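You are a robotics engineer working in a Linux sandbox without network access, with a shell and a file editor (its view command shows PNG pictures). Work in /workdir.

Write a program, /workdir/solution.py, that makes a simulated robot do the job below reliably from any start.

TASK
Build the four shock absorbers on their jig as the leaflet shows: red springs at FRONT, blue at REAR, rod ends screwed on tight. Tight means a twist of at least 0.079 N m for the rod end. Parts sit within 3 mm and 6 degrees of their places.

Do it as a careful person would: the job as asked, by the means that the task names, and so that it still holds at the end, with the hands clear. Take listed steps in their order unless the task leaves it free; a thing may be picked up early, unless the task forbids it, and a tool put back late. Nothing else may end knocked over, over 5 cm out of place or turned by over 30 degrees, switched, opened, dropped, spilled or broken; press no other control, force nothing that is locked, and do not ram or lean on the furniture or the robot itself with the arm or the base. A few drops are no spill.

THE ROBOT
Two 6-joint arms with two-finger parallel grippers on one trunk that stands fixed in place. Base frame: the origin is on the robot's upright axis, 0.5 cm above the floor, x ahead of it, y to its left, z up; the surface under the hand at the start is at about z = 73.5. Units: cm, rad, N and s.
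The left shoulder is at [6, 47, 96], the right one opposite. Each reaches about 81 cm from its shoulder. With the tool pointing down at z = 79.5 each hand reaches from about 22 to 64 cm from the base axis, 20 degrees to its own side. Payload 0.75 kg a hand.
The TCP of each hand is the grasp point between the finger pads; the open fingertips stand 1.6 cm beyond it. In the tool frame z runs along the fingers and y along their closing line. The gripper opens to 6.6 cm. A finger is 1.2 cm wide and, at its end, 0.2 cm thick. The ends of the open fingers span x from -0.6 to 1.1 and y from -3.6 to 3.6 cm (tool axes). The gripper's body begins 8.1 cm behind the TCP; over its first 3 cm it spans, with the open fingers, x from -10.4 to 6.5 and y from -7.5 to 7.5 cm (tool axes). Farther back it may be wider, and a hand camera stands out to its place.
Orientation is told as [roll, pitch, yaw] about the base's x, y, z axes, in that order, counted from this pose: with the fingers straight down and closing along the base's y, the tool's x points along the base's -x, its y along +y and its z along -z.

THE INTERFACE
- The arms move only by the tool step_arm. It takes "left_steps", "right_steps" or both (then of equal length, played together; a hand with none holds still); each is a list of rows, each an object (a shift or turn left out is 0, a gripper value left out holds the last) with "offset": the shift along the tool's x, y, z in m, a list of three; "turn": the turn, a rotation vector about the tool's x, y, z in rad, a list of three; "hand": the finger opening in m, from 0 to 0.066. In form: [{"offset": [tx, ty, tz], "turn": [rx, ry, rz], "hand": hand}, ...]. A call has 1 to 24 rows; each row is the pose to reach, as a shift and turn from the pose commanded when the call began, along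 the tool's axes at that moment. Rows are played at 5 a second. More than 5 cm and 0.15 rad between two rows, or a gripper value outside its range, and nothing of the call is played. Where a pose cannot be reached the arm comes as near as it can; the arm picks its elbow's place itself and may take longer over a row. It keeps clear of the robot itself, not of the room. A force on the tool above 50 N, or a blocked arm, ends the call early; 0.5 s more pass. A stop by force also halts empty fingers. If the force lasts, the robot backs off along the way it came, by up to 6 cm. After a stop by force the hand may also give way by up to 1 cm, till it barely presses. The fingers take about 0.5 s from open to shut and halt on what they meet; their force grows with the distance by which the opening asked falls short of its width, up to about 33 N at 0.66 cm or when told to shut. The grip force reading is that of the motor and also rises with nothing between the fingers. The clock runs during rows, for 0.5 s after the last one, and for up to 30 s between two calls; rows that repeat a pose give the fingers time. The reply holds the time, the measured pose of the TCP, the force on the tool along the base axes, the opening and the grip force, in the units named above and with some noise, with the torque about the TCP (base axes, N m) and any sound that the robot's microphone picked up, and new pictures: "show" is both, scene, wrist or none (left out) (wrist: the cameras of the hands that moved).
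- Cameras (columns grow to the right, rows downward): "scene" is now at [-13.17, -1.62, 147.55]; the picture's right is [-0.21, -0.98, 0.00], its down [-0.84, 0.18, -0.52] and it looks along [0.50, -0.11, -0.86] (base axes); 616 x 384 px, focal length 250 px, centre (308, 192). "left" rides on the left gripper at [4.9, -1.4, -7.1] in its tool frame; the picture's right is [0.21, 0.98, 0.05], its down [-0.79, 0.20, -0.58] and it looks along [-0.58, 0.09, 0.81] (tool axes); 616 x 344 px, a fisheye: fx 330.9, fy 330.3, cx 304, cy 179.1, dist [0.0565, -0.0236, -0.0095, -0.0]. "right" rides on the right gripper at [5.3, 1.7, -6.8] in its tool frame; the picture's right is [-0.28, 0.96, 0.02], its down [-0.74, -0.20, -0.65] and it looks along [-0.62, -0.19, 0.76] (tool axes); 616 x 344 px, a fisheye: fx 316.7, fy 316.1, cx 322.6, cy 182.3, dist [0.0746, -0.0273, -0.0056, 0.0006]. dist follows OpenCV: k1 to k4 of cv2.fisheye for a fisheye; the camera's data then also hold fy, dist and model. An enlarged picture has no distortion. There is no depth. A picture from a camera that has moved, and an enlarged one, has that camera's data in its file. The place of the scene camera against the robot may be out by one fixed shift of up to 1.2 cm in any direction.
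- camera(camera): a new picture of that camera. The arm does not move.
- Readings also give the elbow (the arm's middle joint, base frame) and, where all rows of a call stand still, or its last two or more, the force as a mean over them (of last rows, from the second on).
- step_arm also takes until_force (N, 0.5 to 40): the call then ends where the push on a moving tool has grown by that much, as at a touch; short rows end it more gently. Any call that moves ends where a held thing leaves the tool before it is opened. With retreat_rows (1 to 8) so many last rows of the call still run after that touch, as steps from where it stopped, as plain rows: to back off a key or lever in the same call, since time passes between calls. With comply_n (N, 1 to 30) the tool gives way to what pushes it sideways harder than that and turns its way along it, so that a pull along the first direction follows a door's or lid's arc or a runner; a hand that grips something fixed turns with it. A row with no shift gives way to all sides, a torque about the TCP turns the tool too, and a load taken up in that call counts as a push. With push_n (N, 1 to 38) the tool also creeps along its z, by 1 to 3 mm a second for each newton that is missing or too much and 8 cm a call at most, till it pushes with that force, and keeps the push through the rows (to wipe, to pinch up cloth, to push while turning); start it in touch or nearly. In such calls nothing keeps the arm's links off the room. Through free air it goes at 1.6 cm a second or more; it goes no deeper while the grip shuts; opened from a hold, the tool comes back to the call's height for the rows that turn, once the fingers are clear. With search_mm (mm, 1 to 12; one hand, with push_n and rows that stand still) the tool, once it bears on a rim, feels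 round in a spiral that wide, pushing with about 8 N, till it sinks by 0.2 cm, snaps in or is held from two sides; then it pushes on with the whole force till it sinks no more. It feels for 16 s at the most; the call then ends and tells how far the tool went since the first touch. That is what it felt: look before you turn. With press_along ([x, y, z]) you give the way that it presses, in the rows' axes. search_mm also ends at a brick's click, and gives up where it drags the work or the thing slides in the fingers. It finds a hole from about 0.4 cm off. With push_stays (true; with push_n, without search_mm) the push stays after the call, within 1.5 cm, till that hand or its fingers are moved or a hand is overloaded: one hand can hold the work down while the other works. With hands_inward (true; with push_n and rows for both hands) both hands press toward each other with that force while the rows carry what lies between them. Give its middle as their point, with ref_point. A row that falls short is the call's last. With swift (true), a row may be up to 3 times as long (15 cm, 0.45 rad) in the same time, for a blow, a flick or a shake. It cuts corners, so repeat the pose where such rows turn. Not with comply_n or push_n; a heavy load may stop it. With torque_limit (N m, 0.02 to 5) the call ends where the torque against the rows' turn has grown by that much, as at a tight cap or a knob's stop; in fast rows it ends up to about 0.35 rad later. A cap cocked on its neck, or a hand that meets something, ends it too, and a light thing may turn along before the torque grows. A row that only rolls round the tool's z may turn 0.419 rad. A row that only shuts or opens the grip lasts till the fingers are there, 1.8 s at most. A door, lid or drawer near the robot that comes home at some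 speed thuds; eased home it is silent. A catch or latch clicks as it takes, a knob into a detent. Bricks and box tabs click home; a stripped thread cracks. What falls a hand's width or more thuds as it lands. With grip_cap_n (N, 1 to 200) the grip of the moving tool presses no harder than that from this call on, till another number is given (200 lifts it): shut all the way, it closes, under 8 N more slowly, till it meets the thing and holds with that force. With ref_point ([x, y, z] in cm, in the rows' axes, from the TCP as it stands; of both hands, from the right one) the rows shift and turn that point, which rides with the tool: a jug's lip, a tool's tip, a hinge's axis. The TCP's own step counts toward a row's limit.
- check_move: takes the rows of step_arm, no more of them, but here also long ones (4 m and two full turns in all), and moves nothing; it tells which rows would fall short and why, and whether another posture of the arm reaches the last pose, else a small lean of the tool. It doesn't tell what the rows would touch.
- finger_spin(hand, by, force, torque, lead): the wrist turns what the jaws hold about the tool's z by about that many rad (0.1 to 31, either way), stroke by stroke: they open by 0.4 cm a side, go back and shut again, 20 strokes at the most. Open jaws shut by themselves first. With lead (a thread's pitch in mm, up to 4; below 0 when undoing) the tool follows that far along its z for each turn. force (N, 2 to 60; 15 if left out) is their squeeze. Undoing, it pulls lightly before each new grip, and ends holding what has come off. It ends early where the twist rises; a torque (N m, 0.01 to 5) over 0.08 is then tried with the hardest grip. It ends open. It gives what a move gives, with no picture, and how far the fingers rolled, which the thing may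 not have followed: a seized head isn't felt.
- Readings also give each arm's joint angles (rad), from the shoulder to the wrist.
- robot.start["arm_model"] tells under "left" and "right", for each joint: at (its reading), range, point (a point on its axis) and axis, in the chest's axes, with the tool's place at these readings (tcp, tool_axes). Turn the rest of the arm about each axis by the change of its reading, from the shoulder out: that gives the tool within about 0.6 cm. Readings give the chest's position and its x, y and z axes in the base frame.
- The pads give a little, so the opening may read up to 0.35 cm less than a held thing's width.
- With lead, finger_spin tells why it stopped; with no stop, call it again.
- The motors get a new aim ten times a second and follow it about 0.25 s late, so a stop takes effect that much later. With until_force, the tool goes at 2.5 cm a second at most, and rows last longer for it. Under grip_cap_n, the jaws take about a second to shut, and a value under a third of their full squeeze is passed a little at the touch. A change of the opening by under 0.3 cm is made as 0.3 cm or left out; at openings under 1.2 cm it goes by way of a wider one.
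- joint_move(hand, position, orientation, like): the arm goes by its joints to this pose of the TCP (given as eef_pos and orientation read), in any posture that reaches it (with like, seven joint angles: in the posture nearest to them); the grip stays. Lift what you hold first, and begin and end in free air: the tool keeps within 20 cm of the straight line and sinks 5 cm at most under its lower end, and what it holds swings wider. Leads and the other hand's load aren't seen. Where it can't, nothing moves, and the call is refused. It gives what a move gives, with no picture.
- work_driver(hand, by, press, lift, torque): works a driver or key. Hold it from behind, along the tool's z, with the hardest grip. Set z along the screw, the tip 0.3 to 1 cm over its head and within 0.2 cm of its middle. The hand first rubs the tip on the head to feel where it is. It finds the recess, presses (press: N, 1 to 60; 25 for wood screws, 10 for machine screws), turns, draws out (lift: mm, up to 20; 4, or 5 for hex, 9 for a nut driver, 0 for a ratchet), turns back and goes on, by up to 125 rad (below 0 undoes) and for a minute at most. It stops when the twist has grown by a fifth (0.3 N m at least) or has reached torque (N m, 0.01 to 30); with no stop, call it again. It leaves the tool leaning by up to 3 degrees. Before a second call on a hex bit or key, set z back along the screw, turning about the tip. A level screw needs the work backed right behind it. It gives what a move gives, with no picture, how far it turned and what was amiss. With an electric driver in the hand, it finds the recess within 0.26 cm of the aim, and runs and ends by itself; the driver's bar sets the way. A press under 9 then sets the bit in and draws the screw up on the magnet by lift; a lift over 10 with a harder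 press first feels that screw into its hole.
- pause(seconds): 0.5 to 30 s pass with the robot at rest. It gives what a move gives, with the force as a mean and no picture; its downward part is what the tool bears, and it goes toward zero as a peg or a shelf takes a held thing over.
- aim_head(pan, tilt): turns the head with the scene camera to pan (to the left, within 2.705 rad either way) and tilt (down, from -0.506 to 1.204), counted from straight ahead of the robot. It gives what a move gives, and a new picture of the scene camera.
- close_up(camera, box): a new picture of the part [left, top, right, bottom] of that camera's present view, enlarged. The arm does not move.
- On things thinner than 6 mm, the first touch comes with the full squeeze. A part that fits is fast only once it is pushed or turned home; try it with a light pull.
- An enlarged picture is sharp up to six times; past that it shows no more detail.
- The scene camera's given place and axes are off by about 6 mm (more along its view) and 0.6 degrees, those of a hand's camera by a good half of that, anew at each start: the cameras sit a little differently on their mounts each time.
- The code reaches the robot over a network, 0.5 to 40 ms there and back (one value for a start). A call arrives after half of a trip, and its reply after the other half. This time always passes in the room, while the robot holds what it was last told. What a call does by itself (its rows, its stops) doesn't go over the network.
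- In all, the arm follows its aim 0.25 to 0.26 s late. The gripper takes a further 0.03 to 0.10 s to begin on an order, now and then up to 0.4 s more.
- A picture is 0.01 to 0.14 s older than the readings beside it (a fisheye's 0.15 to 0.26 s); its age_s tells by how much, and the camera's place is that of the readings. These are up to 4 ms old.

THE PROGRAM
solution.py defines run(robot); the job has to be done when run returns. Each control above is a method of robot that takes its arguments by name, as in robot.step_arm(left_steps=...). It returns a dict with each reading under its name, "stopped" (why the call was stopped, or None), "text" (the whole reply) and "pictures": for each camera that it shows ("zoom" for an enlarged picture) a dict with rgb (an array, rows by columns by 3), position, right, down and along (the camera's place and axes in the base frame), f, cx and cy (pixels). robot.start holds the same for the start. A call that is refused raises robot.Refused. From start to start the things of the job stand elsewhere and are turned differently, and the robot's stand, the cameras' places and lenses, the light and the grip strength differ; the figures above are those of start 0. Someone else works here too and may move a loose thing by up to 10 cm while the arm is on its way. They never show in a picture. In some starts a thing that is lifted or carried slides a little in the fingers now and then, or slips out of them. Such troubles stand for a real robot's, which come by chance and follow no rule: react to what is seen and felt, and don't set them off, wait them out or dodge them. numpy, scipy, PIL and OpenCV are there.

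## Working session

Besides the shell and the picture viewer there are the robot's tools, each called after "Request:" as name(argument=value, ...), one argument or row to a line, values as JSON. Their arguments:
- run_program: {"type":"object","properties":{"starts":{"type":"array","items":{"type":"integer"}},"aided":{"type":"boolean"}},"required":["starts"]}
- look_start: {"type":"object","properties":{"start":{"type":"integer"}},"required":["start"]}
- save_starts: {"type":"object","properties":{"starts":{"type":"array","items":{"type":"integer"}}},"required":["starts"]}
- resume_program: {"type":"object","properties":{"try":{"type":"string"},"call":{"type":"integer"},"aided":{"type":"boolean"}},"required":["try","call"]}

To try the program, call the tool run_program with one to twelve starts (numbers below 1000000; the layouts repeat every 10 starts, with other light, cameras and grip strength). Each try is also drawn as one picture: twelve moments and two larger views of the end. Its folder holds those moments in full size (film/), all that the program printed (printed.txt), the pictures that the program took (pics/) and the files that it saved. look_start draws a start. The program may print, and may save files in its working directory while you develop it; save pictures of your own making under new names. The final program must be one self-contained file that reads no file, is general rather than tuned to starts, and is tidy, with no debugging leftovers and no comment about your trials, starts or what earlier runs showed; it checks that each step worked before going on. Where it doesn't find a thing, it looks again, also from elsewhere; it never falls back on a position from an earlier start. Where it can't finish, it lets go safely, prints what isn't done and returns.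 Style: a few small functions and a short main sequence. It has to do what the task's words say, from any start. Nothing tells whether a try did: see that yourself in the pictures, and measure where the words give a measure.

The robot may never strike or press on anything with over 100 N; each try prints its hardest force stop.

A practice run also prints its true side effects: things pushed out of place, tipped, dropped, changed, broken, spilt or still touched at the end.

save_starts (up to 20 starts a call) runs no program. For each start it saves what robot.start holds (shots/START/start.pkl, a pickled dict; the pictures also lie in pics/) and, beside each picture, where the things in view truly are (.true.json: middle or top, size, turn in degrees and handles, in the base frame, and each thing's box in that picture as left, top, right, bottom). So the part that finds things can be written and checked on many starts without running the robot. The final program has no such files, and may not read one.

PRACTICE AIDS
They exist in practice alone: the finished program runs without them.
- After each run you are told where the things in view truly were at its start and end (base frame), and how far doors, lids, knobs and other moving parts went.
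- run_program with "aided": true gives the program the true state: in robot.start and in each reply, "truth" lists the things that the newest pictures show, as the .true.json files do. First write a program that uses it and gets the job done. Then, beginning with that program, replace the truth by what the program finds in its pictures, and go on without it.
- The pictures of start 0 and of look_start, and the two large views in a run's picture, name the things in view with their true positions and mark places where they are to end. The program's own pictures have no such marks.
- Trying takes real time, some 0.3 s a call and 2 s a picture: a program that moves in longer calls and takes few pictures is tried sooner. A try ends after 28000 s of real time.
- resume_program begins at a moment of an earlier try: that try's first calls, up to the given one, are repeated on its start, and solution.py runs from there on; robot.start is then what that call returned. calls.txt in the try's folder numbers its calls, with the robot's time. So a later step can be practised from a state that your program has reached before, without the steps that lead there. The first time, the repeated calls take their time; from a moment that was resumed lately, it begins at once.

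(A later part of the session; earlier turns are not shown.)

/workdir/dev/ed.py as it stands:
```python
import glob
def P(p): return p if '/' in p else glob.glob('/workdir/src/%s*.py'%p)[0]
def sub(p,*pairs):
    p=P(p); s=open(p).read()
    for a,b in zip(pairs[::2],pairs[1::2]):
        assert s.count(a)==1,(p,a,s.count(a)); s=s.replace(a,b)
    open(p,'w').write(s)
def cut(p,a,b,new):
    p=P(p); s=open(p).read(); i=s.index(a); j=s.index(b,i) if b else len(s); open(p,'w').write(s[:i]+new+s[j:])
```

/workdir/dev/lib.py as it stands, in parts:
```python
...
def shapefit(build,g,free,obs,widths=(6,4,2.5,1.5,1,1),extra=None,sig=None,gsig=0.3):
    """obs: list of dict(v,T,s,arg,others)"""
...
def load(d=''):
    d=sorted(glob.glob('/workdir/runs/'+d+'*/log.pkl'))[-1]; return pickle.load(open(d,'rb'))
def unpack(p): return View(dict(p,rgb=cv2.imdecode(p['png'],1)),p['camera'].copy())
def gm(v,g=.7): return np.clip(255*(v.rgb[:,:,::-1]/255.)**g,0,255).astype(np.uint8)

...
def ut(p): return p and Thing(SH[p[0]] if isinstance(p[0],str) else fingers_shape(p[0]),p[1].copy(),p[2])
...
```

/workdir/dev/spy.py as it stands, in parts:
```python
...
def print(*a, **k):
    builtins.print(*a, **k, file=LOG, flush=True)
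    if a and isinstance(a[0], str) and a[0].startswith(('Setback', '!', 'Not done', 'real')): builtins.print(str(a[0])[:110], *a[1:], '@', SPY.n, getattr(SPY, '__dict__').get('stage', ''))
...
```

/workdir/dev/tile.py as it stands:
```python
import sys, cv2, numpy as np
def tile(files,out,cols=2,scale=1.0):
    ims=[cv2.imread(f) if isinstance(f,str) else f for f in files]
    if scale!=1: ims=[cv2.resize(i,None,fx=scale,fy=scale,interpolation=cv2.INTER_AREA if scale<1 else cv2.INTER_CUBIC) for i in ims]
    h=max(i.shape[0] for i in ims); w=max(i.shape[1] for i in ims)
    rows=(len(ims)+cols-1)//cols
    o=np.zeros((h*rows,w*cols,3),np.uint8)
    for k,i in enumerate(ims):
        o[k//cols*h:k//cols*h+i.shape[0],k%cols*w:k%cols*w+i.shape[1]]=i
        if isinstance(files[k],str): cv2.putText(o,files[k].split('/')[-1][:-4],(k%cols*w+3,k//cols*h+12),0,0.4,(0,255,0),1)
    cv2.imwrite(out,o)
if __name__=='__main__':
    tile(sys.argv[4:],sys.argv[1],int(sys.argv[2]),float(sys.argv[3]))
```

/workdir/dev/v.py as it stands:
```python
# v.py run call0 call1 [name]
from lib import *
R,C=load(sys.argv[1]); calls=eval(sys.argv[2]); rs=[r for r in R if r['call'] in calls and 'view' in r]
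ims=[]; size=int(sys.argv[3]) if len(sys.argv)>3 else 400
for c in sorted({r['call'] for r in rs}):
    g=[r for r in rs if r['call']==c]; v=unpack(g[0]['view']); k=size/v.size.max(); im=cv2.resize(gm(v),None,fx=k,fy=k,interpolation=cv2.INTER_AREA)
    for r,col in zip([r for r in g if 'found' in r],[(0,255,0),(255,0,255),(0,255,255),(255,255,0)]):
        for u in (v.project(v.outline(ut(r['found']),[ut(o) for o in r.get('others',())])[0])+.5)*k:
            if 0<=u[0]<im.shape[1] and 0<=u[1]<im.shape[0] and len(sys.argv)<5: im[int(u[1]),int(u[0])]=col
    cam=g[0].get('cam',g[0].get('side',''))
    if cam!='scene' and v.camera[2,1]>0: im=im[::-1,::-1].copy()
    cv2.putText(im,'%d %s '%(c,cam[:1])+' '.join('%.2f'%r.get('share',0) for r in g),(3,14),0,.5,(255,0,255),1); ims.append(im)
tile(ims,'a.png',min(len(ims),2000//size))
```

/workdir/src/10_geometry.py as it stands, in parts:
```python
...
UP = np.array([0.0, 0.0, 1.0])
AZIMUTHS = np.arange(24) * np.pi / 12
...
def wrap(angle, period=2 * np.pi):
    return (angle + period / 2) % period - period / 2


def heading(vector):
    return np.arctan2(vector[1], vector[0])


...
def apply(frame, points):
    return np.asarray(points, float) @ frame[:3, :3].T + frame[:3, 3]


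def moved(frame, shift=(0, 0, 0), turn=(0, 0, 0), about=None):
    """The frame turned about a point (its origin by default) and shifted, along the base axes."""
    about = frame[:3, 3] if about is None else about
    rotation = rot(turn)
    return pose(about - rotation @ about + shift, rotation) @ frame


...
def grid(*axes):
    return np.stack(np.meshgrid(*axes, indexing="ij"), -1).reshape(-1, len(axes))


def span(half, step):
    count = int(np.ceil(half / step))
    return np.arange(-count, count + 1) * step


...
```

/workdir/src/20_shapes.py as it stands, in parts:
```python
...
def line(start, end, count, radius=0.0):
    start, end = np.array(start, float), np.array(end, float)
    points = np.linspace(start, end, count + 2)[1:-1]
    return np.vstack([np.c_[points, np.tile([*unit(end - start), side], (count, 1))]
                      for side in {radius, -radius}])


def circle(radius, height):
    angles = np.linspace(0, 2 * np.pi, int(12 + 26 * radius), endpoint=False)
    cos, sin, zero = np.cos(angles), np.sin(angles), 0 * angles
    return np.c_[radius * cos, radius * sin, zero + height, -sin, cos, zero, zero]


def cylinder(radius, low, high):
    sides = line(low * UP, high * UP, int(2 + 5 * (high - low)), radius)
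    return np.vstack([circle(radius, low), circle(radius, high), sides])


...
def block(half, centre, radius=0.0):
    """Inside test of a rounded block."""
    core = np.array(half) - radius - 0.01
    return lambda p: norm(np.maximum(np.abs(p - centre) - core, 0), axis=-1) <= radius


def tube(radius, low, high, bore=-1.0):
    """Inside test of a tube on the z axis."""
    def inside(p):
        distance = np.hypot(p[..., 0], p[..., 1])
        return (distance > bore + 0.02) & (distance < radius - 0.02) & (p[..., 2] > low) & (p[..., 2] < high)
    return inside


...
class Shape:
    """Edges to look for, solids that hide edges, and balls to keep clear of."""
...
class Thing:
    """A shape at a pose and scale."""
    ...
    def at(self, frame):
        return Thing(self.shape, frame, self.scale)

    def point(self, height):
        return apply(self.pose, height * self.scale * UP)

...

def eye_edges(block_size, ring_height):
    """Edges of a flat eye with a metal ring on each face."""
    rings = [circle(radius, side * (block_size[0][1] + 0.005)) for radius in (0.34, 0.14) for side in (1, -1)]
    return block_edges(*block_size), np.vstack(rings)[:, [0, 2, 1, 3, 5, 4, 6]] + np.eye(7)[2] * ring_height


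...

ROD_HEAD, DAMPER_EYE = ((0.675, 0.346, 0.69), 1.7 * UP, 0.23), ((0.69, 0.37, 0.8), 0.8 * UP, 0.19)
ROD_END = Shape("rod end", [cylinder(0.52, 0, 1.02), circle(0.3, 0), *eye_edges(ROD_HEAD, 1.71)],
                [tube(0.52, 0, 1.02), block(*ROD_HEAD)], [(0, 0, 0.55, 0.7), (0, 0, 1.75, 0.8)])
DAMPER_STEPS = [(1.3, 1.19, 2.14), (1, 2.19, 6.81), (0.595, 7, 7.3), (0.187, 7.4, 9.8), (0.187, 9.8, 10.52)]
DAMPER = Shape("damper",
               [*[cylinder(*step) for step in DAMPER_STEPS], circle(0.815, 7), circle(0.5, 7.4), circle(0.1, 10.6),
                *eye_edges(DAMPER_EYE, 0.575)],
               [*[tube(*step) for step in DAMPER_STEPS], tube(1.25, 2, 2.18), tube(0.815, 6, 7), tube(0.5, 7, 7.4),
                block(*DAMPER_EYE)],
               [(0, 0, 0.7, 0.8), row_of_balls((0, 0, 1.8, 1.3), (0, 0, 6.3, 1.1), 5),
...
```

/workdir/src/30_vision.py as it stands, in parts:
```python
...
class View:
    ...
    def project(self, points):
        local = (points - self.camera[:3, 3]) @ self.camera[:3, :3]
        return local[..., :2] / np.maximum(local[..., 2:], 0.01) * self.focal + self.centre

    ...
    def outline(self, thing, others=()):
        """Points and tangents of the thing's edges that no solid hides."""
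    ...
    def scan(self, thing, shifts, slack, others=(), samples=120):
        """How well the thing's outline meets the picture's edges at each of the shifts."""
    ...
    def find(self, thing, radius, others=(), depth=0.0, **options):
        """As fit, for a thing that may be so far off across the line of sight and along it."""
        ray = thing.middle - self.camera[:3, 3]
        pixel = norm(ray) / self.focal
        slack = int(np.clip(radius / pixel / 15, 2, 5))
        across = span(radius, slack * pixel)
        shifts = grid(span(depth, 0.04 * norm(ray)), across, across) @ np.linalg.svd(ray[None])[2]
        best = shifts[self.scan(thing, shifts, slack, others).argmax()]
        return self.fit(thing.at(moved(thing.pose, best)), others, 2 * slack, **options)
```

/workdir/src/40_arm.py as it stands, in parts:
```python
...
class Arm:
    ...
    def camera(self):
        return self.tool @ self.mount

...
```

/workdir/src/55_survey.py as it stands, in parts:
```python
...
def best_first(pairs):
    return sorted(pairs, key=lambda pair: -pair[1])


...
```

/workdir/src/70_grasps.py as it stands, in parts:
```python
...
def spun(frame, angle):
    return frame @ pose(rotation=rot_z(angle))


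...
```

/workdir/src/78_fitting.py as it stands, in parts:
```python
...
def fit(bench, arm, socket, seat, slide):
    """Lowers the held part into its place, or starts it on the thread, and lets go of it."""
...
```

View /workdir/dev/a.png

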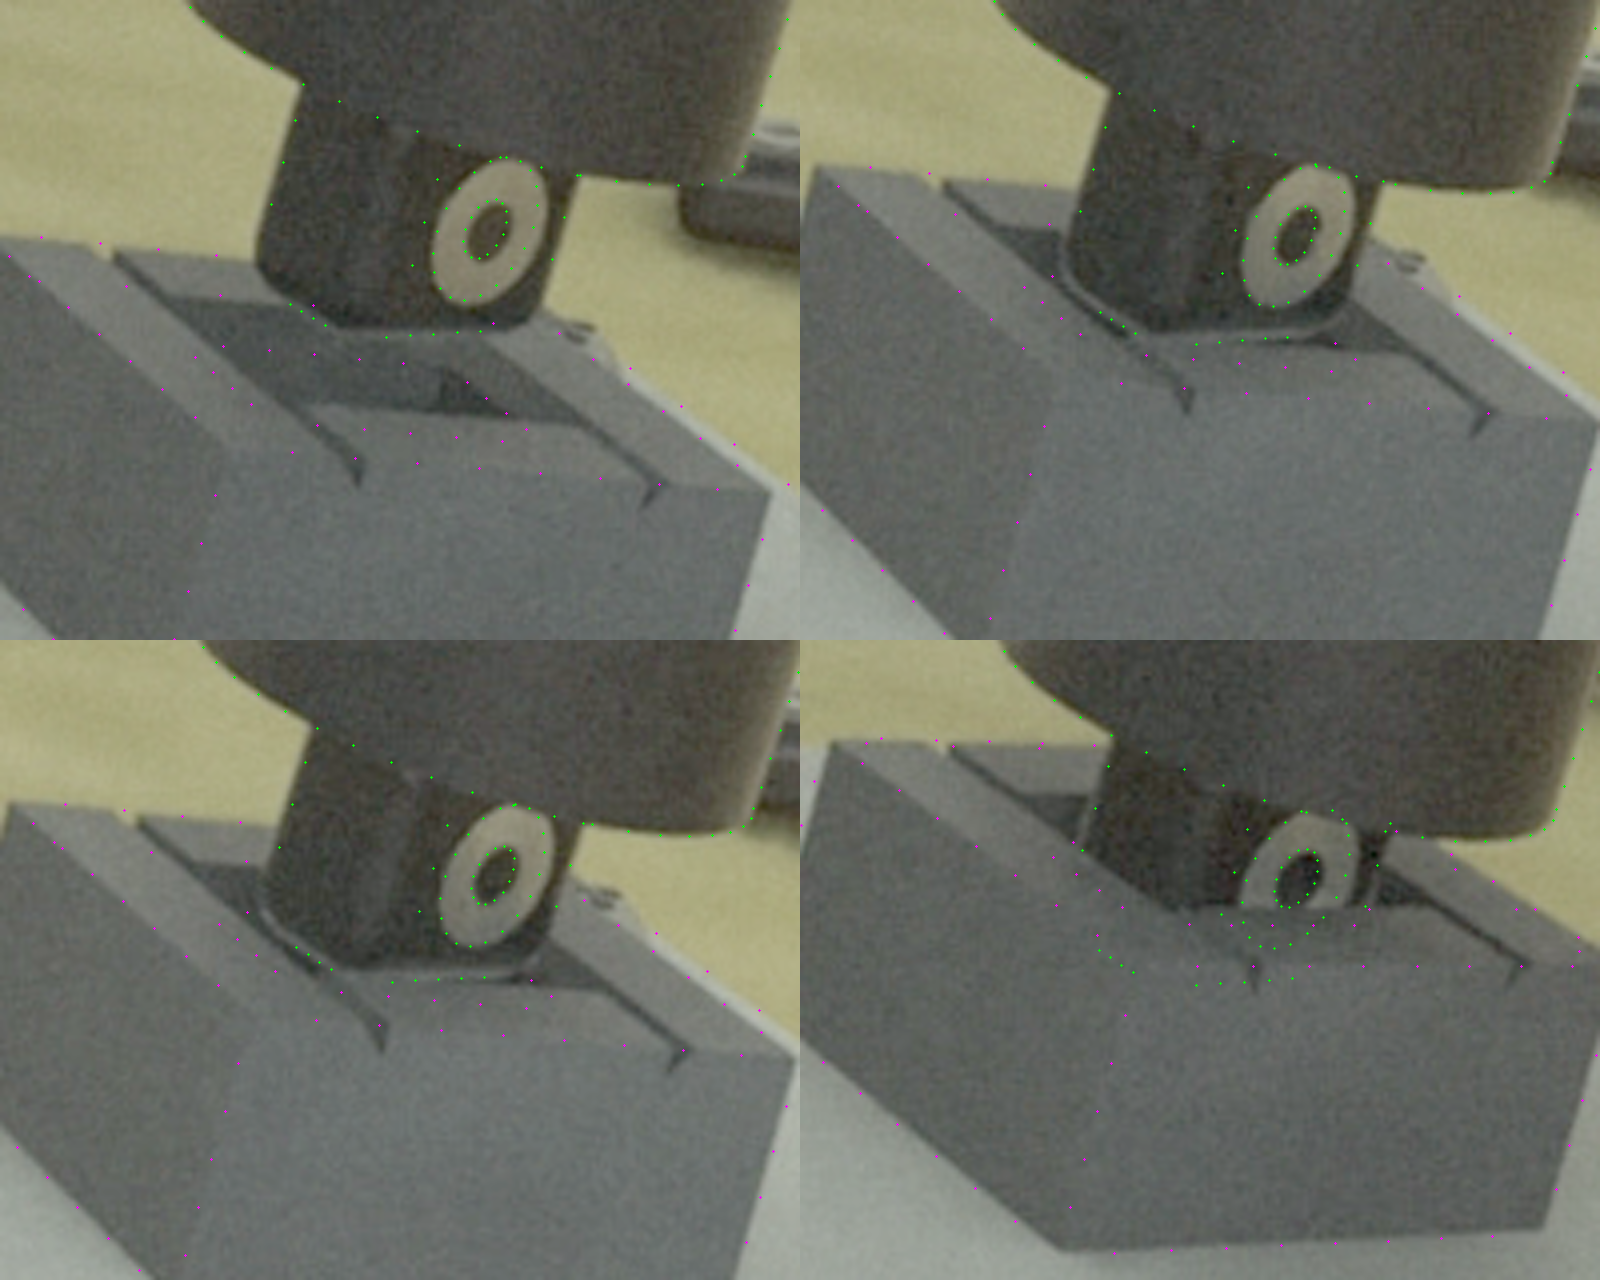

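```bash
cd /workdir/dev; cat > t2.py <<'E'
from lib import *
ims=[]
for run in (0,3,5,9):
    R,C=load('028_start%d'%run); n=0
    for i,r in enumerate(R):
        if r['tag']=='mark':
            if r['name'].startswith('collar'): break
            n=0
        if r['tag']=='eye':
            v=unpack(r['view']); h=ut(r['found']); az=np.degrees(wrap(heading(apply(inv(h.pose),v.camera[:3,3]))-np.pi/2,np.pi))
            print('\n',run,'eye',r['call'],'view %.0f share %.2f |'%(az,r['share']),end=' ')
            u=v.project(h.point(.6)).astype(int); im=cv2.resize(gm(v,.5)[u[1]-70:u[1]+70,u[0]-70:u[0]+70],None,fx=2,fy=2,interpolation=cv2.INTER_CUBIC)
            for p in (v.project(v.outline(h)[0])-u+(70,70)+.5)*2: cv2.circle(im,(int(p[0]),int(p[1])),0,(0,255,0),-1)
            ims.append(im[::-1,::-1].copy())
        if r['tag']=='find' and r['found'][0]=='damper' and r['radius']==.8 and R[i+1]['call']==r['call'] and R[i+1]['tag']=='find' and R[i+1]['found'][0]=='jig' and n<3:
            n+=1; v=unpack(r['view']); h=ut(r['found']); j=ut(R[i+1]['found']); o=[ut(x) for x in r['others']]+[j]
            fits=[v.fit(h.at(spun(h.pose,t)),o,3,(.1,.1,.1,.02,.02,.15),h.point(1)) for t in span(.5,.25)]
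            h2,s=best_first(fits)[0]
            print('%d az%.0f %.0f(%.2f/%.2f)'%(r['call'],np.degrees(wrap(heading(apply(inv(h.pose),v.camera[:3,3]))-np.pi/2,np.pi)),np.degrees(wrap(heading((inv(j.pose)@h2.pose)[:,0])-np.pi/2,np.pi)),s,r['share']),end='  ')
tile(ims,'a.png',5)
E
timeout 300 python3 t2.py
```

```text
 0 eye 93 view 37 share 0.75 | 126 az-16 5(0.65/0.45)  131 az-16 5(0.61/0.52)  135 az-12 1(0.65/0.53)  
 0 eye 163 view 64 share 0.63 | 199 az-37 6(0.70/0.58)  204 az-37 7(0.67/0.54)  207 az-37 -24(0.63/0.50)  
 0 eye 229 view -70 share 0.72 | 236 az52 -7(0.69/0.69)  240 az52 -8(0.70/0.69)  243 az52 -9(0.80/0.61)  
 3 eye 105 view -41 share 0.72 | 112 az81 -7(0.77/0.72)  116 az81 -5(0.75/0.73)  119 az82 -2(0.81/0.66)  
 3 eye 144 view 71 share 0.63 | 151 az-31 15(0.74/0.63)  154 az-31 15(0.73/0.62)  158 az-29 16(0.72/0.62)  
 3 eye 238 view -39 share 0.73 | 245 az59 -12(0.72/0.66)  248 az59 -12(0.70/0.68)  252 az59 -9(0.70/0.58)  
 3 eye 276 view 83 share 0.64 | 285 az-38 16(0.73/0.51)  289 az-37 16(0.66/0.47)  293 az-36 17(0.70/0.49)  374 az-39 12(0.71/0.61)  378 az-39 12(0.71/0.62)  382 az-40 14(0.64/0.44)  454 az-44 14(0.69/0.61)  457 az-44 14(0.69/0.61)  461 az-44 14(0.71/0.59)  529 az-45 10(0.70/0.58)  533 az-45 10(0.69/0.59)  537 az-46 11(0.72/0.30)  
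 5 eye 100 view -48 share 0.63 | 107 az12 -6(0.79/0.68)  112 az12 -6(0.80/0.67)  116 az13 -6(0.80/0.70)  
 5 eye 143 view -88 share 0.83 | 150 az-37 3(0.73/0.65)  153 az-36 4(0.75/0.64)  157 az-36 4(0.75/0.65)  
 5 eye 183 view 70 share 0.76 | 190 az14 -4(0.82/0.70)  194 az13 -3(0.86/0.75)  198 az12 -3(0.77/0.50)  
 5 eye 221 view 50 share 0.69 | 229 az-61 8(0.67/0.66)  233 az-60 12(0.70/0.67)  236 az-60 12(0.70/0.64)  
 9 eye 100 view 24 share 0.72 | 135 az-29 7(0.79/0.59)  139 az-29 6(0.73/0.58)  143 az-30 -18(0.67/0.41)  
 9 eye 170 view 75 share 0.70 | 177 az17 -4(0.80/0.74)  180 az16 -3(0.83/0.78)  184 az16 -4(0.83/0.77)  
 9 eye 210 view -30 share 0.72 | 217 az70 -3(0.75/0.68)  220 az70 -3(0.72/0.68)  223 az69 34(0.76/0.56)  
 9 eye 248 view 3 share 0.72 | 280 az-57 5(0.71/0.60)  283 az-57 7(0.63/0.60)  287 az-53 5(0.68/0.53)  
```

View /workdir/dev/a.png

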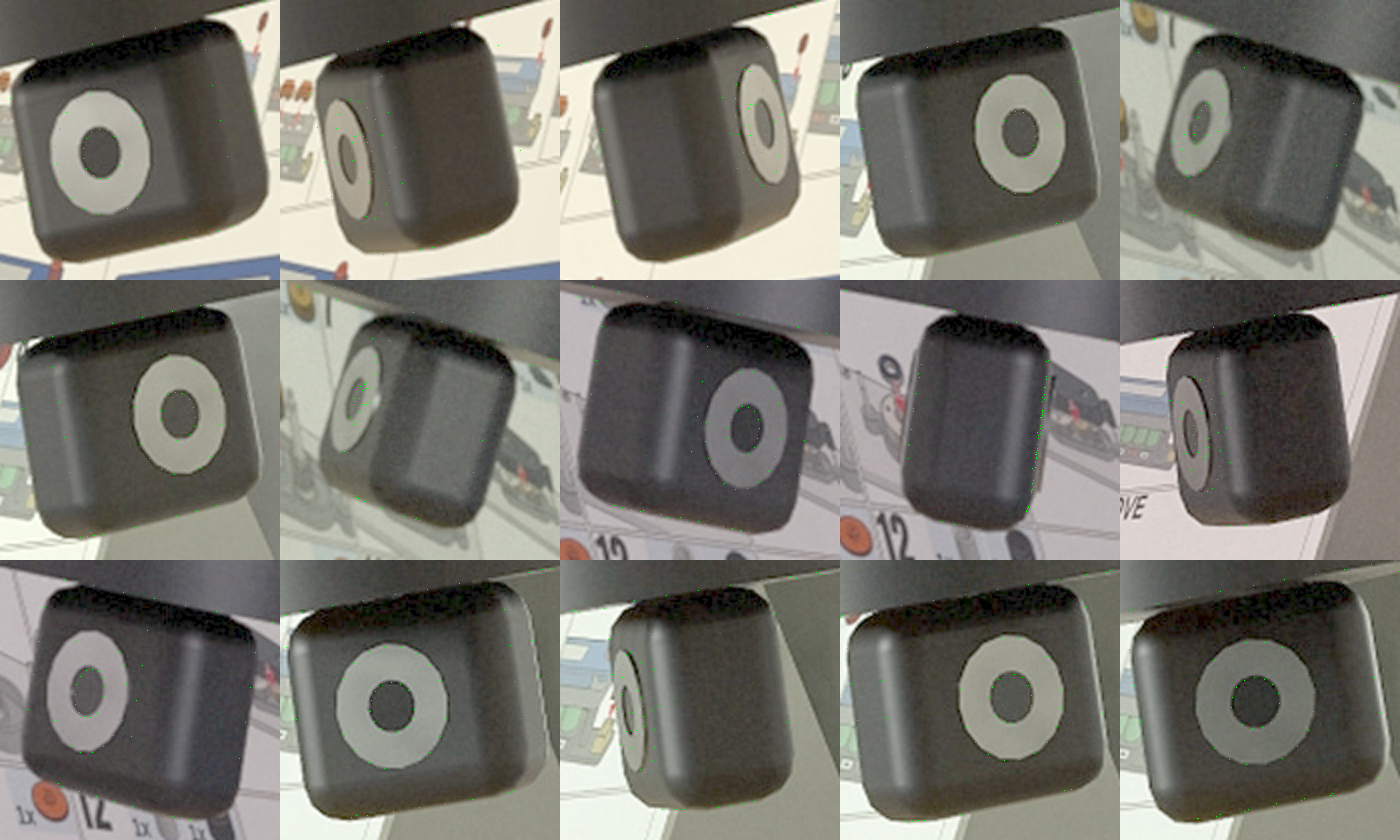

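```bash
cd /workdir/dev; cat > t3.py <<'E'
from lib import *
def build(g,arg):
    E=((g[0],g[1],.8),(.8+g[7])*UP,g[2])
    rings=np.vstack([circle(r0,s*g[3])*[r/r0,r/r0,1,1,1,1,1] for r,r0 in ((g[4],.9),(g[5],.2)) for s in (1,-1)])[:,[0,2,1,3,5,4,6]]+np.eye(7)[2]*g[6]
    corners = grid(*[[E[2]-h,h-E[2]] for h in E[0]])+E[1]
    be=[line(a,b,10,E[2]) for a,b in itertools.combinations(corners,2) if np.count_nonzero(a!=b)==1]
    be=[x[np.argsort(x[:,6],kind='stable')] for x in be]
    return Shape('d',[*[cylinder(*s) for s in DAMPER_STEPS[:2]],*be,rings],[*[tube(*s) for s in DAMPER_STEPS],tube(1.25,2,2.18),block(*E)],[(0,0,0,1)])
for run in (0,3,5,9):
    R,C=load('028_start%d'%run); obs=[]
    for i,r in enumerate(R):
        if r['tag']=='mark':
            if r['name'].startswith('collar'): break
            n=0
        ok=r['tag']=='find' and r['found'][0]=='damper' and r['radius']==.8 and R[i+1]['call']==r['call'] and R[i+1]['tag']=='find' and R[i+1]['found'][0]=='jig' and n<1
        if ok or r['tag']=='eye':
            n+=ok; obs.append(dict(v=unpack(r['view']),T=r['found'][1].copy(),s=r['found'][2],c=r['call'],T0=r['found'][1].copy(),tag=r['tag']))
    g=shapefit(build,[.69,.37,.19,.42,.34,.14,.575,0],range(8),obs,widths=(4,3,2.5,1.5,1,1,1),sig=[.1,.1,.1,.02,.02,.2])
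    print(run,obs[0]['s'],g,[('%s%d'%(o['tag'][0],o['c']),round(np.degrees(heading((inv(o['T0'])@o['T'])[:,0])))) for o in obs])
E
timeout 400 python3 t3.py
```

```text
0 0.9807186340757118 [ 0.684  0.364  0.175  0.431  0.348  0.142  0.583 -0.004] [('e93', 3), ('f126', 3), ('e163', -1), ('f199', 3), ('e229', 0), ('f236', -2)]
3 0.9379325500562413 [ 0.677  0.372  0.176  0.436  0.347  0.141  0.583 -0.   ] [('e105', -3), ('f112', -1), ('e144', 1), ('f151', 10), ('e238', -3), ('f245', -5), ('e276', 1), ('f285', 12), ('f374', 8), ('f454', 9), ('f529', 5)]
5 0.9943110014553381 [ 0.689  0.378  0.202  0.429  0.345  0.142  0.585 -0.006] [('e100', -3), ('f107', -4), ('e143', 0), ('f150', 0), ('e183', 1), ('f190', -1), ('e221', 4), ('f229', 4)]
9 1.0017702815828935 [0.686 0.373 0.178 0.437 0.34  0.142 0.589 0.002] [('e100', 3), ('f135', 3), ('e170', 0), ('f177', -1), ('e210', -3), ('f217', -2), ('e248', 1), ('f280', 2)]
```

```bash
cd /workdir/dev; python3 - <<'E'
from ed import *
sub('20','''    rings = [circle(radius, side * (block_size[0][1] + 0.005)) for radius in (0.34, 0.14) for side in (1, -1)]''','''    rings = [circle(radius, side * ring_depth) for radius in (0.346, 0.346, 0.142) for side in (1, -1)]''',
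'def eye_edges(block_size, ring_height):','def eye_edges(block_size, ring_height, ring_depth):','eye_edges(ROD_HEAD, 1.71)','eye_edges(ROD_HEAD, 1.71, 0.35)','eye_edges(DAMPER_EYE, 0.575)','eye_edges(DAMPER_EYE, 0.585, 0.433)','((0.69, 0.37, 0.8), 0.8 * UP, 0.19)','((0.684, 0.372, 0.8), 0.8 * UP, 0.18)')
E
cat > t2.py <<'E'
from lib import *
ims=[]
EYE=Shape('eye',[*eye_edges(DAMPER_EYE,.585,.433),cylinder(*DAMPER_STEPS[0])],DAMPER.solids,[(0,0,0,1)])
def yaw(v,h,o,turns):
    fits=[v.fit(Thing(EYE,spun(h.pose,t),h.scale),o,4,(.1,.1,.1,.01,.01,.15),h.point(1)) for t in turns]
    return best_first(fits)[0]
for run in (0,3,5,9):
    R,C=load('028_start%d'%run); n=0
    for i,r in enumerate(R):
        if r['tag']=='mark':
            if r['name'].startswith('collar'): break
            n=0
        if r['tag']=='eye':
            v=unpack(r['view']); h0=ut(r['found']); h,s=yaw(v,h0,[],AZIMUTHS[:12]+.13); az=np.degrees(wrap(heading(apply(inv(h.pose),v.camera[:3,3]))-np.pi/2,np.pi))
            print('\n',run,'eye',r['call'],'view %.0f d %.0f share %.2f |'%(az,np.degrees(wrap(heading((inv(h0.pose)@h.pose)[:,0]),np.pi)),s),end=' ')
        if r['tag']=='find' and r['found'][0]=='damper' and r['radius']==.8 and R[i+1]['call']==r['call'] and R[i+1]['tag']=='find' and R[i+1]['found'][0]=='jig' and n<2:
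            n+=1; v=unpack(r['view']); h=ut(r['found']); j=ut(R[i+1]['found']); o=[ut(x) for x in r['others']]+[j]
            h2,s=yaw(v,h,o,AZIMUTHS[:12])
            print('%d az%.0f %.0f(%.2f)'%(r['call'],np.degrees(wrap(heading(apply(inv(h.pose),v.camera[:3,3]))-np.pi/2,np.pi)),np.degrees(wrap(heading((inv(j.pose)@h2.pose)[:,0])-np.pi/2,np.pi)),s),end='  ')
E
timeout 300 python3 t2.py; echo; ./lg 028_start5 "red spring 1 try 0" 40 | grep -v "^ r \|peck"
```

```text
 0 eye 93 view 34 d 3 share 0.82 | 126 az-16 3(0.73)  131 az-16 3(0.70)  
 0 eye 163 view 70 d -6 share 0.81 | 199 az-37 2(0.82)  204 az-37 3(0.78)  
 0 eye 229 view -68 d -2 share 0.85 | 236 az52 -3(0.87)  240 az52 -3(0.83)  
 3 eye 105 view -38 d -3 share 0.83 | 112 az81 -9(0.75)  116 az81 -10(0.72)  
 3 eye 144 view 61 d 10 share 0.79 | 151 az-31 11(0.81)  154 az-31 11(0.79)  
 3 eye 238 view -36 d -3 share 0.80 | 245 az59 -5(0.83)  248 az59 -5(0.80)  
 3 eye 276 view 70 d 13 share 0.72 | 285 az-38 12(0.81)  289 az-37 12(0.73)  374 az-39 8(0.82)  378 az-39 9(0.75)  454 az-44 10(0.81)  457 az-44 9(0.76)  529 az-45 6(0.81)  533 az-45 6(0.75)  
 5 eye 100 view -45 d -3 share 0.74 | 107 az12 -4(0.86)  112 az12 -4(0.85)  
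 5 eye 143 view -88 d -1 share 0.69 | 150 az-37 -0(0.85)  153 az-36 1(0.85)  
 5 eye 183 view 72 d -1 share 0.80 | 190 az14 -2(0.86)  194 az13 -2(0.89)  
 5 eye 221 view 46 d 4 share 0.79 | 229 az-61 5(0.81)  233 az-60 5(0.82)  
 9 eye 100 view 22 d 2 share 0.78 | 135 az-29 4(0.85)  139 az-29 4(0.81)  
 9 eye 170 view 76 d -2 share 0.75 | 177 az17 -2(0.86)  180 az16 -1(0.88)  
 9 eye 210 view -28 d -2 share 0.77 | 217 az70 -3(0.79)  220 az70 -2(0.73)  
 9 eye 248 view 4 d -1 share 0.76 | 280 az-57 2(0.84)  283 az-57 3(0.82)  
-- red spring 1 try 0 call 411 t 452
fetch red spring .06
Setback: the red spring is not where it was expected
-- red spring 1 try 1 call 439 t 476
fetch red spring .06
take left red spring [21. 26.] 3.4 [6.36 2.36 76.27] off [.26 .02 -.22] miss [.12 -.03 .09] 2.46 470
 plan left 1 .14 1.03
-- ready red spring 1 call 472 t 503
 l [-.53 -.05 1.05] .29 [. -.] r [-.2 .1 1.18] .67 [. -.] => [-.14 .14 1.18] 482
 l [-.01 .07 .04] .44 [. -.] r [-.18 -.04 .06] .57 [. -.] => [-. .06 .04] 488
 l [-.01 .05 -1.01] .47 [. -.] r [-.07 -.01 -1.03] .61 [. -.] => [.01 .03 -1.04] 491
 down 0 [.02 -.05 .19]
seat red spring 1 [-.01 .01 .01] .67 495
-- red spring 0 try 0 call 495 t 529
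fetch red spring .06
Setback: the red spring is not where it was expected
-- red spring 0 try 1 call 501 t 538
fetch red spring .06
Setback: the red spring is not where it was expected
-- red spring 0 try 2 call 527 t 561
fetch red spring .06
Setback: the red spring is not where it was expected
-- red spring 0 try 3 call 551 t 580
fetch red spring .06
take left red spring [225. 26.] 3.4 [53.24 3.98 75.97] off [.5 .55 -.52] miss [.05 -.04 .07] 2.43 577
 load moved [-.23 -.3 .21] 1.0 .46 579
 plan left 0 .0 1.03
-- ready red spring 0 call 579 t 603
 load moved [-.11 .06 -.35] .0 .43 587
 l [-.38 .56 .99] .18 [. .] r [-.03 .01 1.62] .53 [-. .] => [-.06 -.02 1.62] 590
 l [-.04 -.14 .26] .4 [-1. 1.] r [-.04 -.13 .26] .53 [-1. 1.] => [-.05 -.13 .26] 594
 l [-.24 .12 -.68] .36 [. .] r [-.05 .06 -.95] .47 [. .] => [-.1 .02 -.93] 597
 down 0 [.01 -.09 .19]
seat red spring 0 [-.04 -.09 .01] .67 601
-- blue spring 2 try 0 call 601 t 627
fetch blue spring .42
take left blue spring [165. 43.] 5.3 [51.81 19.28 76.28] off [.25 .04 -.22] miss [-.11 .01 .03] 2.51 609
 plan left 2 .17 1.03
```

```bash
cd /workdir/dev; sed -i 's/;s\/0\\.\/.\/g//' lg; cat lg | tail -1 | cut -c150-; python3 v.py 028_start5 '[439,466,468,472,481,501,527,551,572,573,574,575,579,589]' 480
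```

```text
 /g;s/\[ /[/g;s/ \]/]/g' | cut -c1-170 | head -${3:-40}
```

View /workdir/dev/a.png

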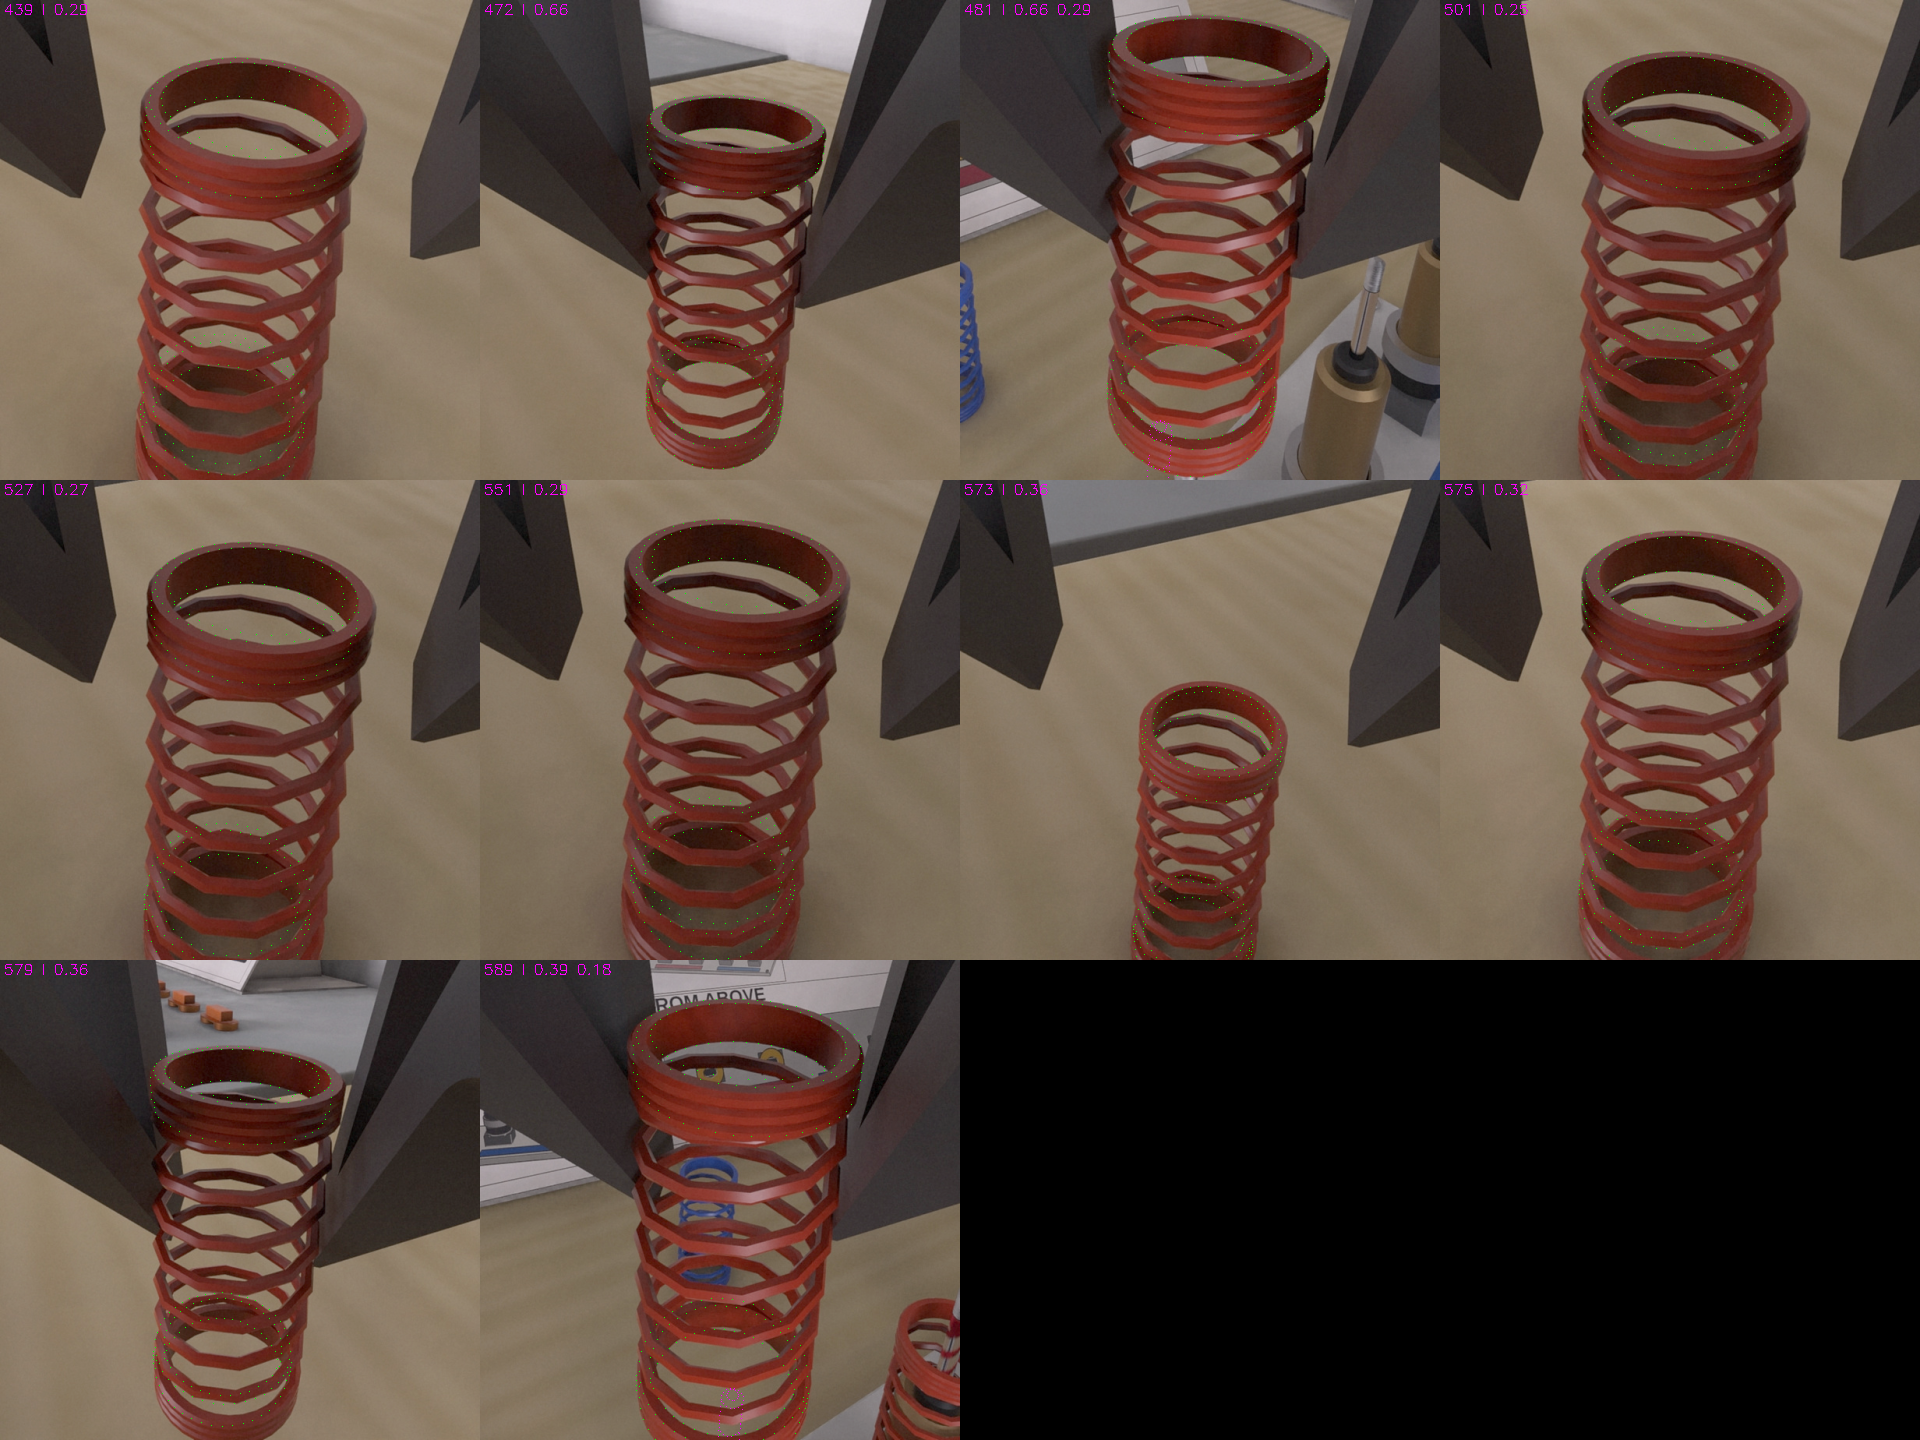

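```bash
cd /workdir/dev; python3 - <<'E'
from ed import *
cut('30','        shifts = grid(span(depth','\n\n\n','''        fits = []
        for layer in span(depth, 0.03 * norm(ray)):
            shifts = grid([layer], across, across) @ np.linalg.svd(ray[None])[2]
            best = shifts[self.scan(thing, shifts, slack, others).argmax()]
            fits.append(self.fit(thing.at(moved(thing.pose, best)), others, 2 * slack, **options))
        return max(fits, key=lambda fit: fit[1])''')
E
cat > t2.py <<'E'
from lib import *
import collections
T=collections.defaultdict(list)
for run in eval(sys.argv[1]):
    R,C=load('028_start%d'%run)
    for i,r in enumerate(R):
        if r['tag']=='find' and r['cam']!='scene' and r['radius']==1.5:
            v=unpack(r['view']); t=ut(r['thing']); f0=ut(r['found']); f,s=v.find(t,1.5,[ut(x) for x in r['others']],1,**r['o'])
            T[t.shape.name].append('%.2f'%s+('(%d:%d was %.2f d%.1f)'%(run,r['call'],r['share'],norm(f.middle-f0.middle)) if norm(f.middle-f0.middle)>.15 else '')+(' off%s'%(f.middle-t.middle).round(1) if norm(f.middle-t.middle)>.6 else ''))
for k,v in T.items(): print(k,*v)
E
(OMP_NUM_THREADS=1 timeout 500 python3 t2.py 0,5 > s1.txt 2>&1 & OMP_NUM_THREADS=1 timeout 500 python3 t2.py 3,9 > s2.txt 2>&1; wait); cat s1.txt s2.txt; ./lg 028_start5 "rod end 1 try 0" 30; ./lg 028_start9 "rod end 1 try 0" 45
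```

```text
damper 0.64 0.74 0.68 0.72 0.68 0.65 0.75 0.72 0.73 0.73
collar 0.83 0.79 0.78 0.76
red spring 0.64(5:437 was 0.31 d0.9) 0.62 0.62(5:499 was 0.35 d0.9) 0.63(5:525 was 0.34 d0.9) 0.62(5:549 was 0.37 d0.9) 0.62(5:573 was 0.36 d0.7)
blue spring 0.80 0.70
cup 0.81 0.79 0.80 0.80
rod end 0.54 0.42(5:917 was 0.33 d0.3) off[0.1 0.9 0.6] 0.38(5:940 was 0.33 d4.1) off[ 0.2  2.8 -1.2] 0.37(5:963 was 0.33 d0.5) off[0.3 0.6 0.7] 0.38(5:984 was 0.32 d1.8) off[ 0.5 -1.   1.6] 0.38(5:1007 was 0.33 d2.5) off[ 0.4 -1.2  1.8]
damper 0.70 0.77 0.69 0.81 0.73 0.77 0.73 0.73 0.71 0.76
collar 0.84 0.83 0.79 0.84
red spring 0.63 0.64
blue spring 0.69 0.52(9:603 was 0.37 d0.8) 0.62(9:629 was 0.51 d0.3)
cup 0.87 0.81 0.78 0.82
rod end 0.62 0.62 0.52 0.64(9:1041 was 0.60 d0.2) 0.43 off[ 0.8  2.  -0.5] 0.44 off[ 0.8  1.8 -0.2]
-- rod end 1 try 0 call 815 t 861
examine [43.3 -35.86 75.62] [-0.1 -0.13 0.12] [0. 2. 2.] 0.77 838
examine [49.88 -31.27 75.05] [-0.21 -0.1 0.27] [98. 99. 2.] 0.66 841
examine [51.91 -27.88 75.62] [-0.07 -0.13 0.09] [0. 1. 2.] 0.82 844
examine [45.35 -38.56 75.62] [-0.34 -0.12 0.35] [0. 3. 3.] 0.65 847
fetch rod end 0.13
take right rod end [0. 26.] 1.85 [43.68 -35.89 75.57] off [0.47 0.11 -0.16] miss [0.01 -0. 0.01] 0.59 855
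 load moved [0.08 0.04 0.04] 3.0 0.53 857
 plan right 1 0.22 1.03
-- ready rod end 1 call 857 t 898
 load moved [-0.06 -0.32 0.28] 2.0 0.58 865
 r [0.86 -0.14 1.28] 0.17 [-0. 0.] l [-0.22 -0.29 0.86] 0.28 [-0. 0.] => [-0.05 -0.02 1.48] 868
 r [1.24 -0.01 0.22] 0.18 [-0. -0.] l [0.22 -0.34 0.07] 0.34 [-2. 3.] => [0.14 -0.33 0.1] 873
 r [1.21 0.07 0.26] 0.17 [0. 0.] l [-0.23 -0.16 0.45] 0.36 [2. 2.] => [-0.09 -0.17 0.44] 876
 r [1.19 0.04 0.39] 0.17 [-0. -0.] l [0.48 -0.03 0.3] 0.26 [-0. -0.] => [0.1 0.4 0.55] 879
 r [0.96 -0.13 0.13] 0.16 [0. 0.] l [0.32 -0.35 -0.18] 0.35 [0. 0.] => [0.05 -0.32 -0.13] 884
 r [0.95 -0. 0.35] 0.17 [0. 0.] l [0.24 -0.22 -0.02] 0.44 [-0. 3.] => [-0. -0.2 0.02] 889
 r [0.92 0.46 1.21] 0.18 [-1. -1.] l [0.15 0.28 0.84] 0.28 [-1. -1.] => [-0.02 0.68 1.35] 894
 r [0.99 -0.17 0.39] 0.2 [-0. -0.] l [0.43 -0.23 -0.04] 0.42 [-5. 4.] => [0.15 -0.2 0.01] 897
 r [0.95 0.02 0.66] 0.17 [0. 0.] l [-0.18 -0.12 0.06] 0.33 [-4. 1.] => [-0.24 -0.11 0.1] 900
 r [1.09 0.02 0.61] 0.16 [-0. 0.] l [0.06 -0.12 0.37] 0.34 [4. 1.] => [0.02 -0.11 0.4] 904
 peck [0.03 -0.11 -0.95]
 r [0.97 0.27 -0.39] 0.18 [0. 0.] l [-0.16 -0.01 -1.03] 0.26 [0. 0.] => [0.09 0.27 -0.64] 907
seat rod end 1 [-0.42 -0.23 -0.36] 0.26 914
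-- screw 1 call 914 t 952
Setback: the right arm cannot reach that far
-- rod end 1 try 1 call 919 t 958
-- screw 1 call 936 t 964
Setback: the rod end is not where it was expected
-- rod end 1 try 2 call 942 t 971
-- rod end 1 try 0 call 817 t 869
examine [46.88 -39.66 74.52] [-0.97 0.5 1.22] [0. 2. 3.] 0.67 841
examine [42.15 -36.16 75.49] [-0.08 -0.15 0.22] [0. 2. 4.] 0.76 844
examine [43.13 -33.14 74.92] [0.01 -0.05 -0.03] [98. 97. 2.] 0.79 847
examine [43.03 -18.1 73.95] [-0.2 -0.46 0.34] [98. 99. 2.] 0.65 850
fetch rod end 0.32
take right rod end [180. 34.] 1.85 [46.08 -39.38 75.6] off [0.17 -0.22 -0.15] miss [0.04 0.09 0.04] 0.58 859
 plan right 1 0.24 1.03
-- ready rod end 1 call 861 t 906
 r [-0.11 -0.03 1.16] 0.43 [-1. -0.] l [-0.15 0.02 0.92] 0.56 [-3. 3.] => [-0.1 0.02 0.93] 870
 r [-0.08 -0.13 0.04] 0.52 [0. 0.] l [-0.11 -0.09 0.05] 0.46 [-2. 4.] => [-0.07 -0.09 0.04] 875
 peck [-0.01 0.01 -0.31]
 r [-0.22 -0.16 -0.38] 0.33 [0. -0.] l [-0.3 -0.01 -0.36] 0.6 [-4. 1.] => [-0.19 -0.01 -0.37] 878
seat rod end 1 [-0.8 0.18 -0.07] 0.63 884
-- screw 1 call 884 t 932
take left rod end [180. 34.] 1.85 [49.16 2.56 85.67] off [-0.37 -0.1 0.25] miss [0.08 -0.05 -0.02] 0.61 896
(0.61 0.61 0.14) (1.45 1.45 0.14) (1.45 1.45 0.14) (0.61 0.61 0.14) (1.45 1.45 0.13) (1.45 1.45 0.15) (0.61 0.61 0.12) (1.45 1.45 0.16) (1.45 1.45 0.14) (0.61 0.61 0.15) 
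-- rod end 2 try 0 call 967 t 1075
fetch rod end 0.13
take right rod end [0. 26.] 1.85 [42.33 -36.14 75.49] off [0.25 0.17 -0.22] miss [0. 0. -0.04] 0.58 976
 plan right 2 0.15 1.03
-- ready rod end 2 call 978 t 1089
 r [-0.06 -0.07 1.24] 0.46 [0. 0.] l [-0.24 0.08 1.26] 0.5 [-2. 1.] => [-0.03 -0.04 1.22] 990
 r [0.03 -0.18 0.35] 0.35 [-1. -1.] l [0.05 -0.12 0.04] 0.46 [-1. -1.] => [0.07 -0.13 0.05] 995
 peck [-0.06 -0.02 -0.35]
 r [-0.12 -0.14 0.02] 0.37 [0. -0.] l [-0.12 -0.06 -0.09] 0.49 [-2. 3.] => [-0.07 -0.09 -0.09] 998
 r [-0.12 -0.14 0.74] 0.41 [-1. -4.] l [-0.14 0.04 0.51] 0.52 [1. 0.] => [-0.02 -0.04 0.5] 1001
 peck [-0.05 0.11 -0.44]
 r [0.03 -0.24 -0.21] 0.33 [-0. -0.] l [0.16 -0.06 -0.43] 0.0 [-0. -0.] => [0.03 -0.24 -0.16] 1004
 r [0.04 -0.23 -0.26] 0.35 [0. 0.] l [-0.09 0.2 0.81] 0.29 [0. 0.] => [-0.07 -0.35 0.22] 1009
 r [0.04 -0.22 -0.26] 0.35 [0. 0.] l [0.03 0.1 0.78] 0.28 [0. 0.] => [-0. -0.25 0.21] 1014
 r [0.03 -0.18 -0.27] 0.35 [0. 0.] l [-0.05 0.13 0.86] 0.2 [-4. 4.] => [-0.03 -0.24 0.23] 1019
 r [0.08 0.24 0.65] 0.17 [-0. -0.] l [-1.07 0.62 0.99] 0.21 [-0. -0.] => [-0.18 0.7 0.96] 1024
 r [0.08 -0.13 -0.25] 0.3 [0. -0.] l [-0.09 0.06 -0.43] 0.53 [-3. 4.] => [0.12 -0.07 -0.44] 1029
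 peck [0.08 0.05 -0.49]
 r [0.02 -0.12 -0.24] 0.27 [-0. 0.] l [-0. 0.03 -0.47] 0.43 [-0. 0.] => [-0.16 0.12 -0.43] 1032
seat rod end 2 [-0.08 0.03 0.26] 0.64 1038
-- screw 2 call 1038 t 1145
take right rod end [120. 34.] 1.85 [49.42 -4.57 85.59] off [0.06 -0.22 0.17] miss [-0.07 -0.03 -0.07] 1.45 1045
(1.45 1.45 0.19) (1.45 1.45 0.16) (0.61 0.61 0.19) (1.45 1.45 0.22) (1.45 1.45 0.14) (0.61 0.61 0.20) (1.48 1.45 0.17) (1.45 1.45 0.20) (0.61 0.61 0.19) (1.45 1.45 0.15) 
-- rod end 2 try 1 call 1118 t 1285
-- screw 2 call 1140 t 1295
Setback: the rod end is not where it was expected
-- rod end 2 try 2 call 1147 t 1303
-- screw 2 call 1168 t 1312
```

```bash
cd /workdir/dev; grep "^(" ../runs/028_start9/log.txt | cut -c160-; python3 v.py 028_start5 '[853,857,865,867,868,872,873,906,907,914,917]' 480; cp a.png b.png;  python3 v.py 028_start9 '[874,875,877,878,884,994,995,998,1003,1004,1009,1032]' 480
```

```text
0.61 0.15) (1.45 1.45 0.14) (1.45 1.45 0.15) (0.61 0.61 0.14) (1.45 1.45 0.16) (1.45 1.45 0.14) (0.61 0.61 0.14) (1.45 1.33 0.25) (0.61 0.70 0.46) tight 119.99999999999999 5.666666666666666 965
1.45 0.15) (1.45 1.45 0.16) (0.61 0.64 0.15) (1.45 1.45 0.19) (1.45 1.45 0.19) (0.61 0.61 0.18) (1.48 1.45 0.21) (1.45 0.64 0.20) (1.45 1.45 0.31) Setback: the right arm was stopped: stopped in row 8 (right hand): the held thing left the tool; the commanded pose is now the measured one
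```

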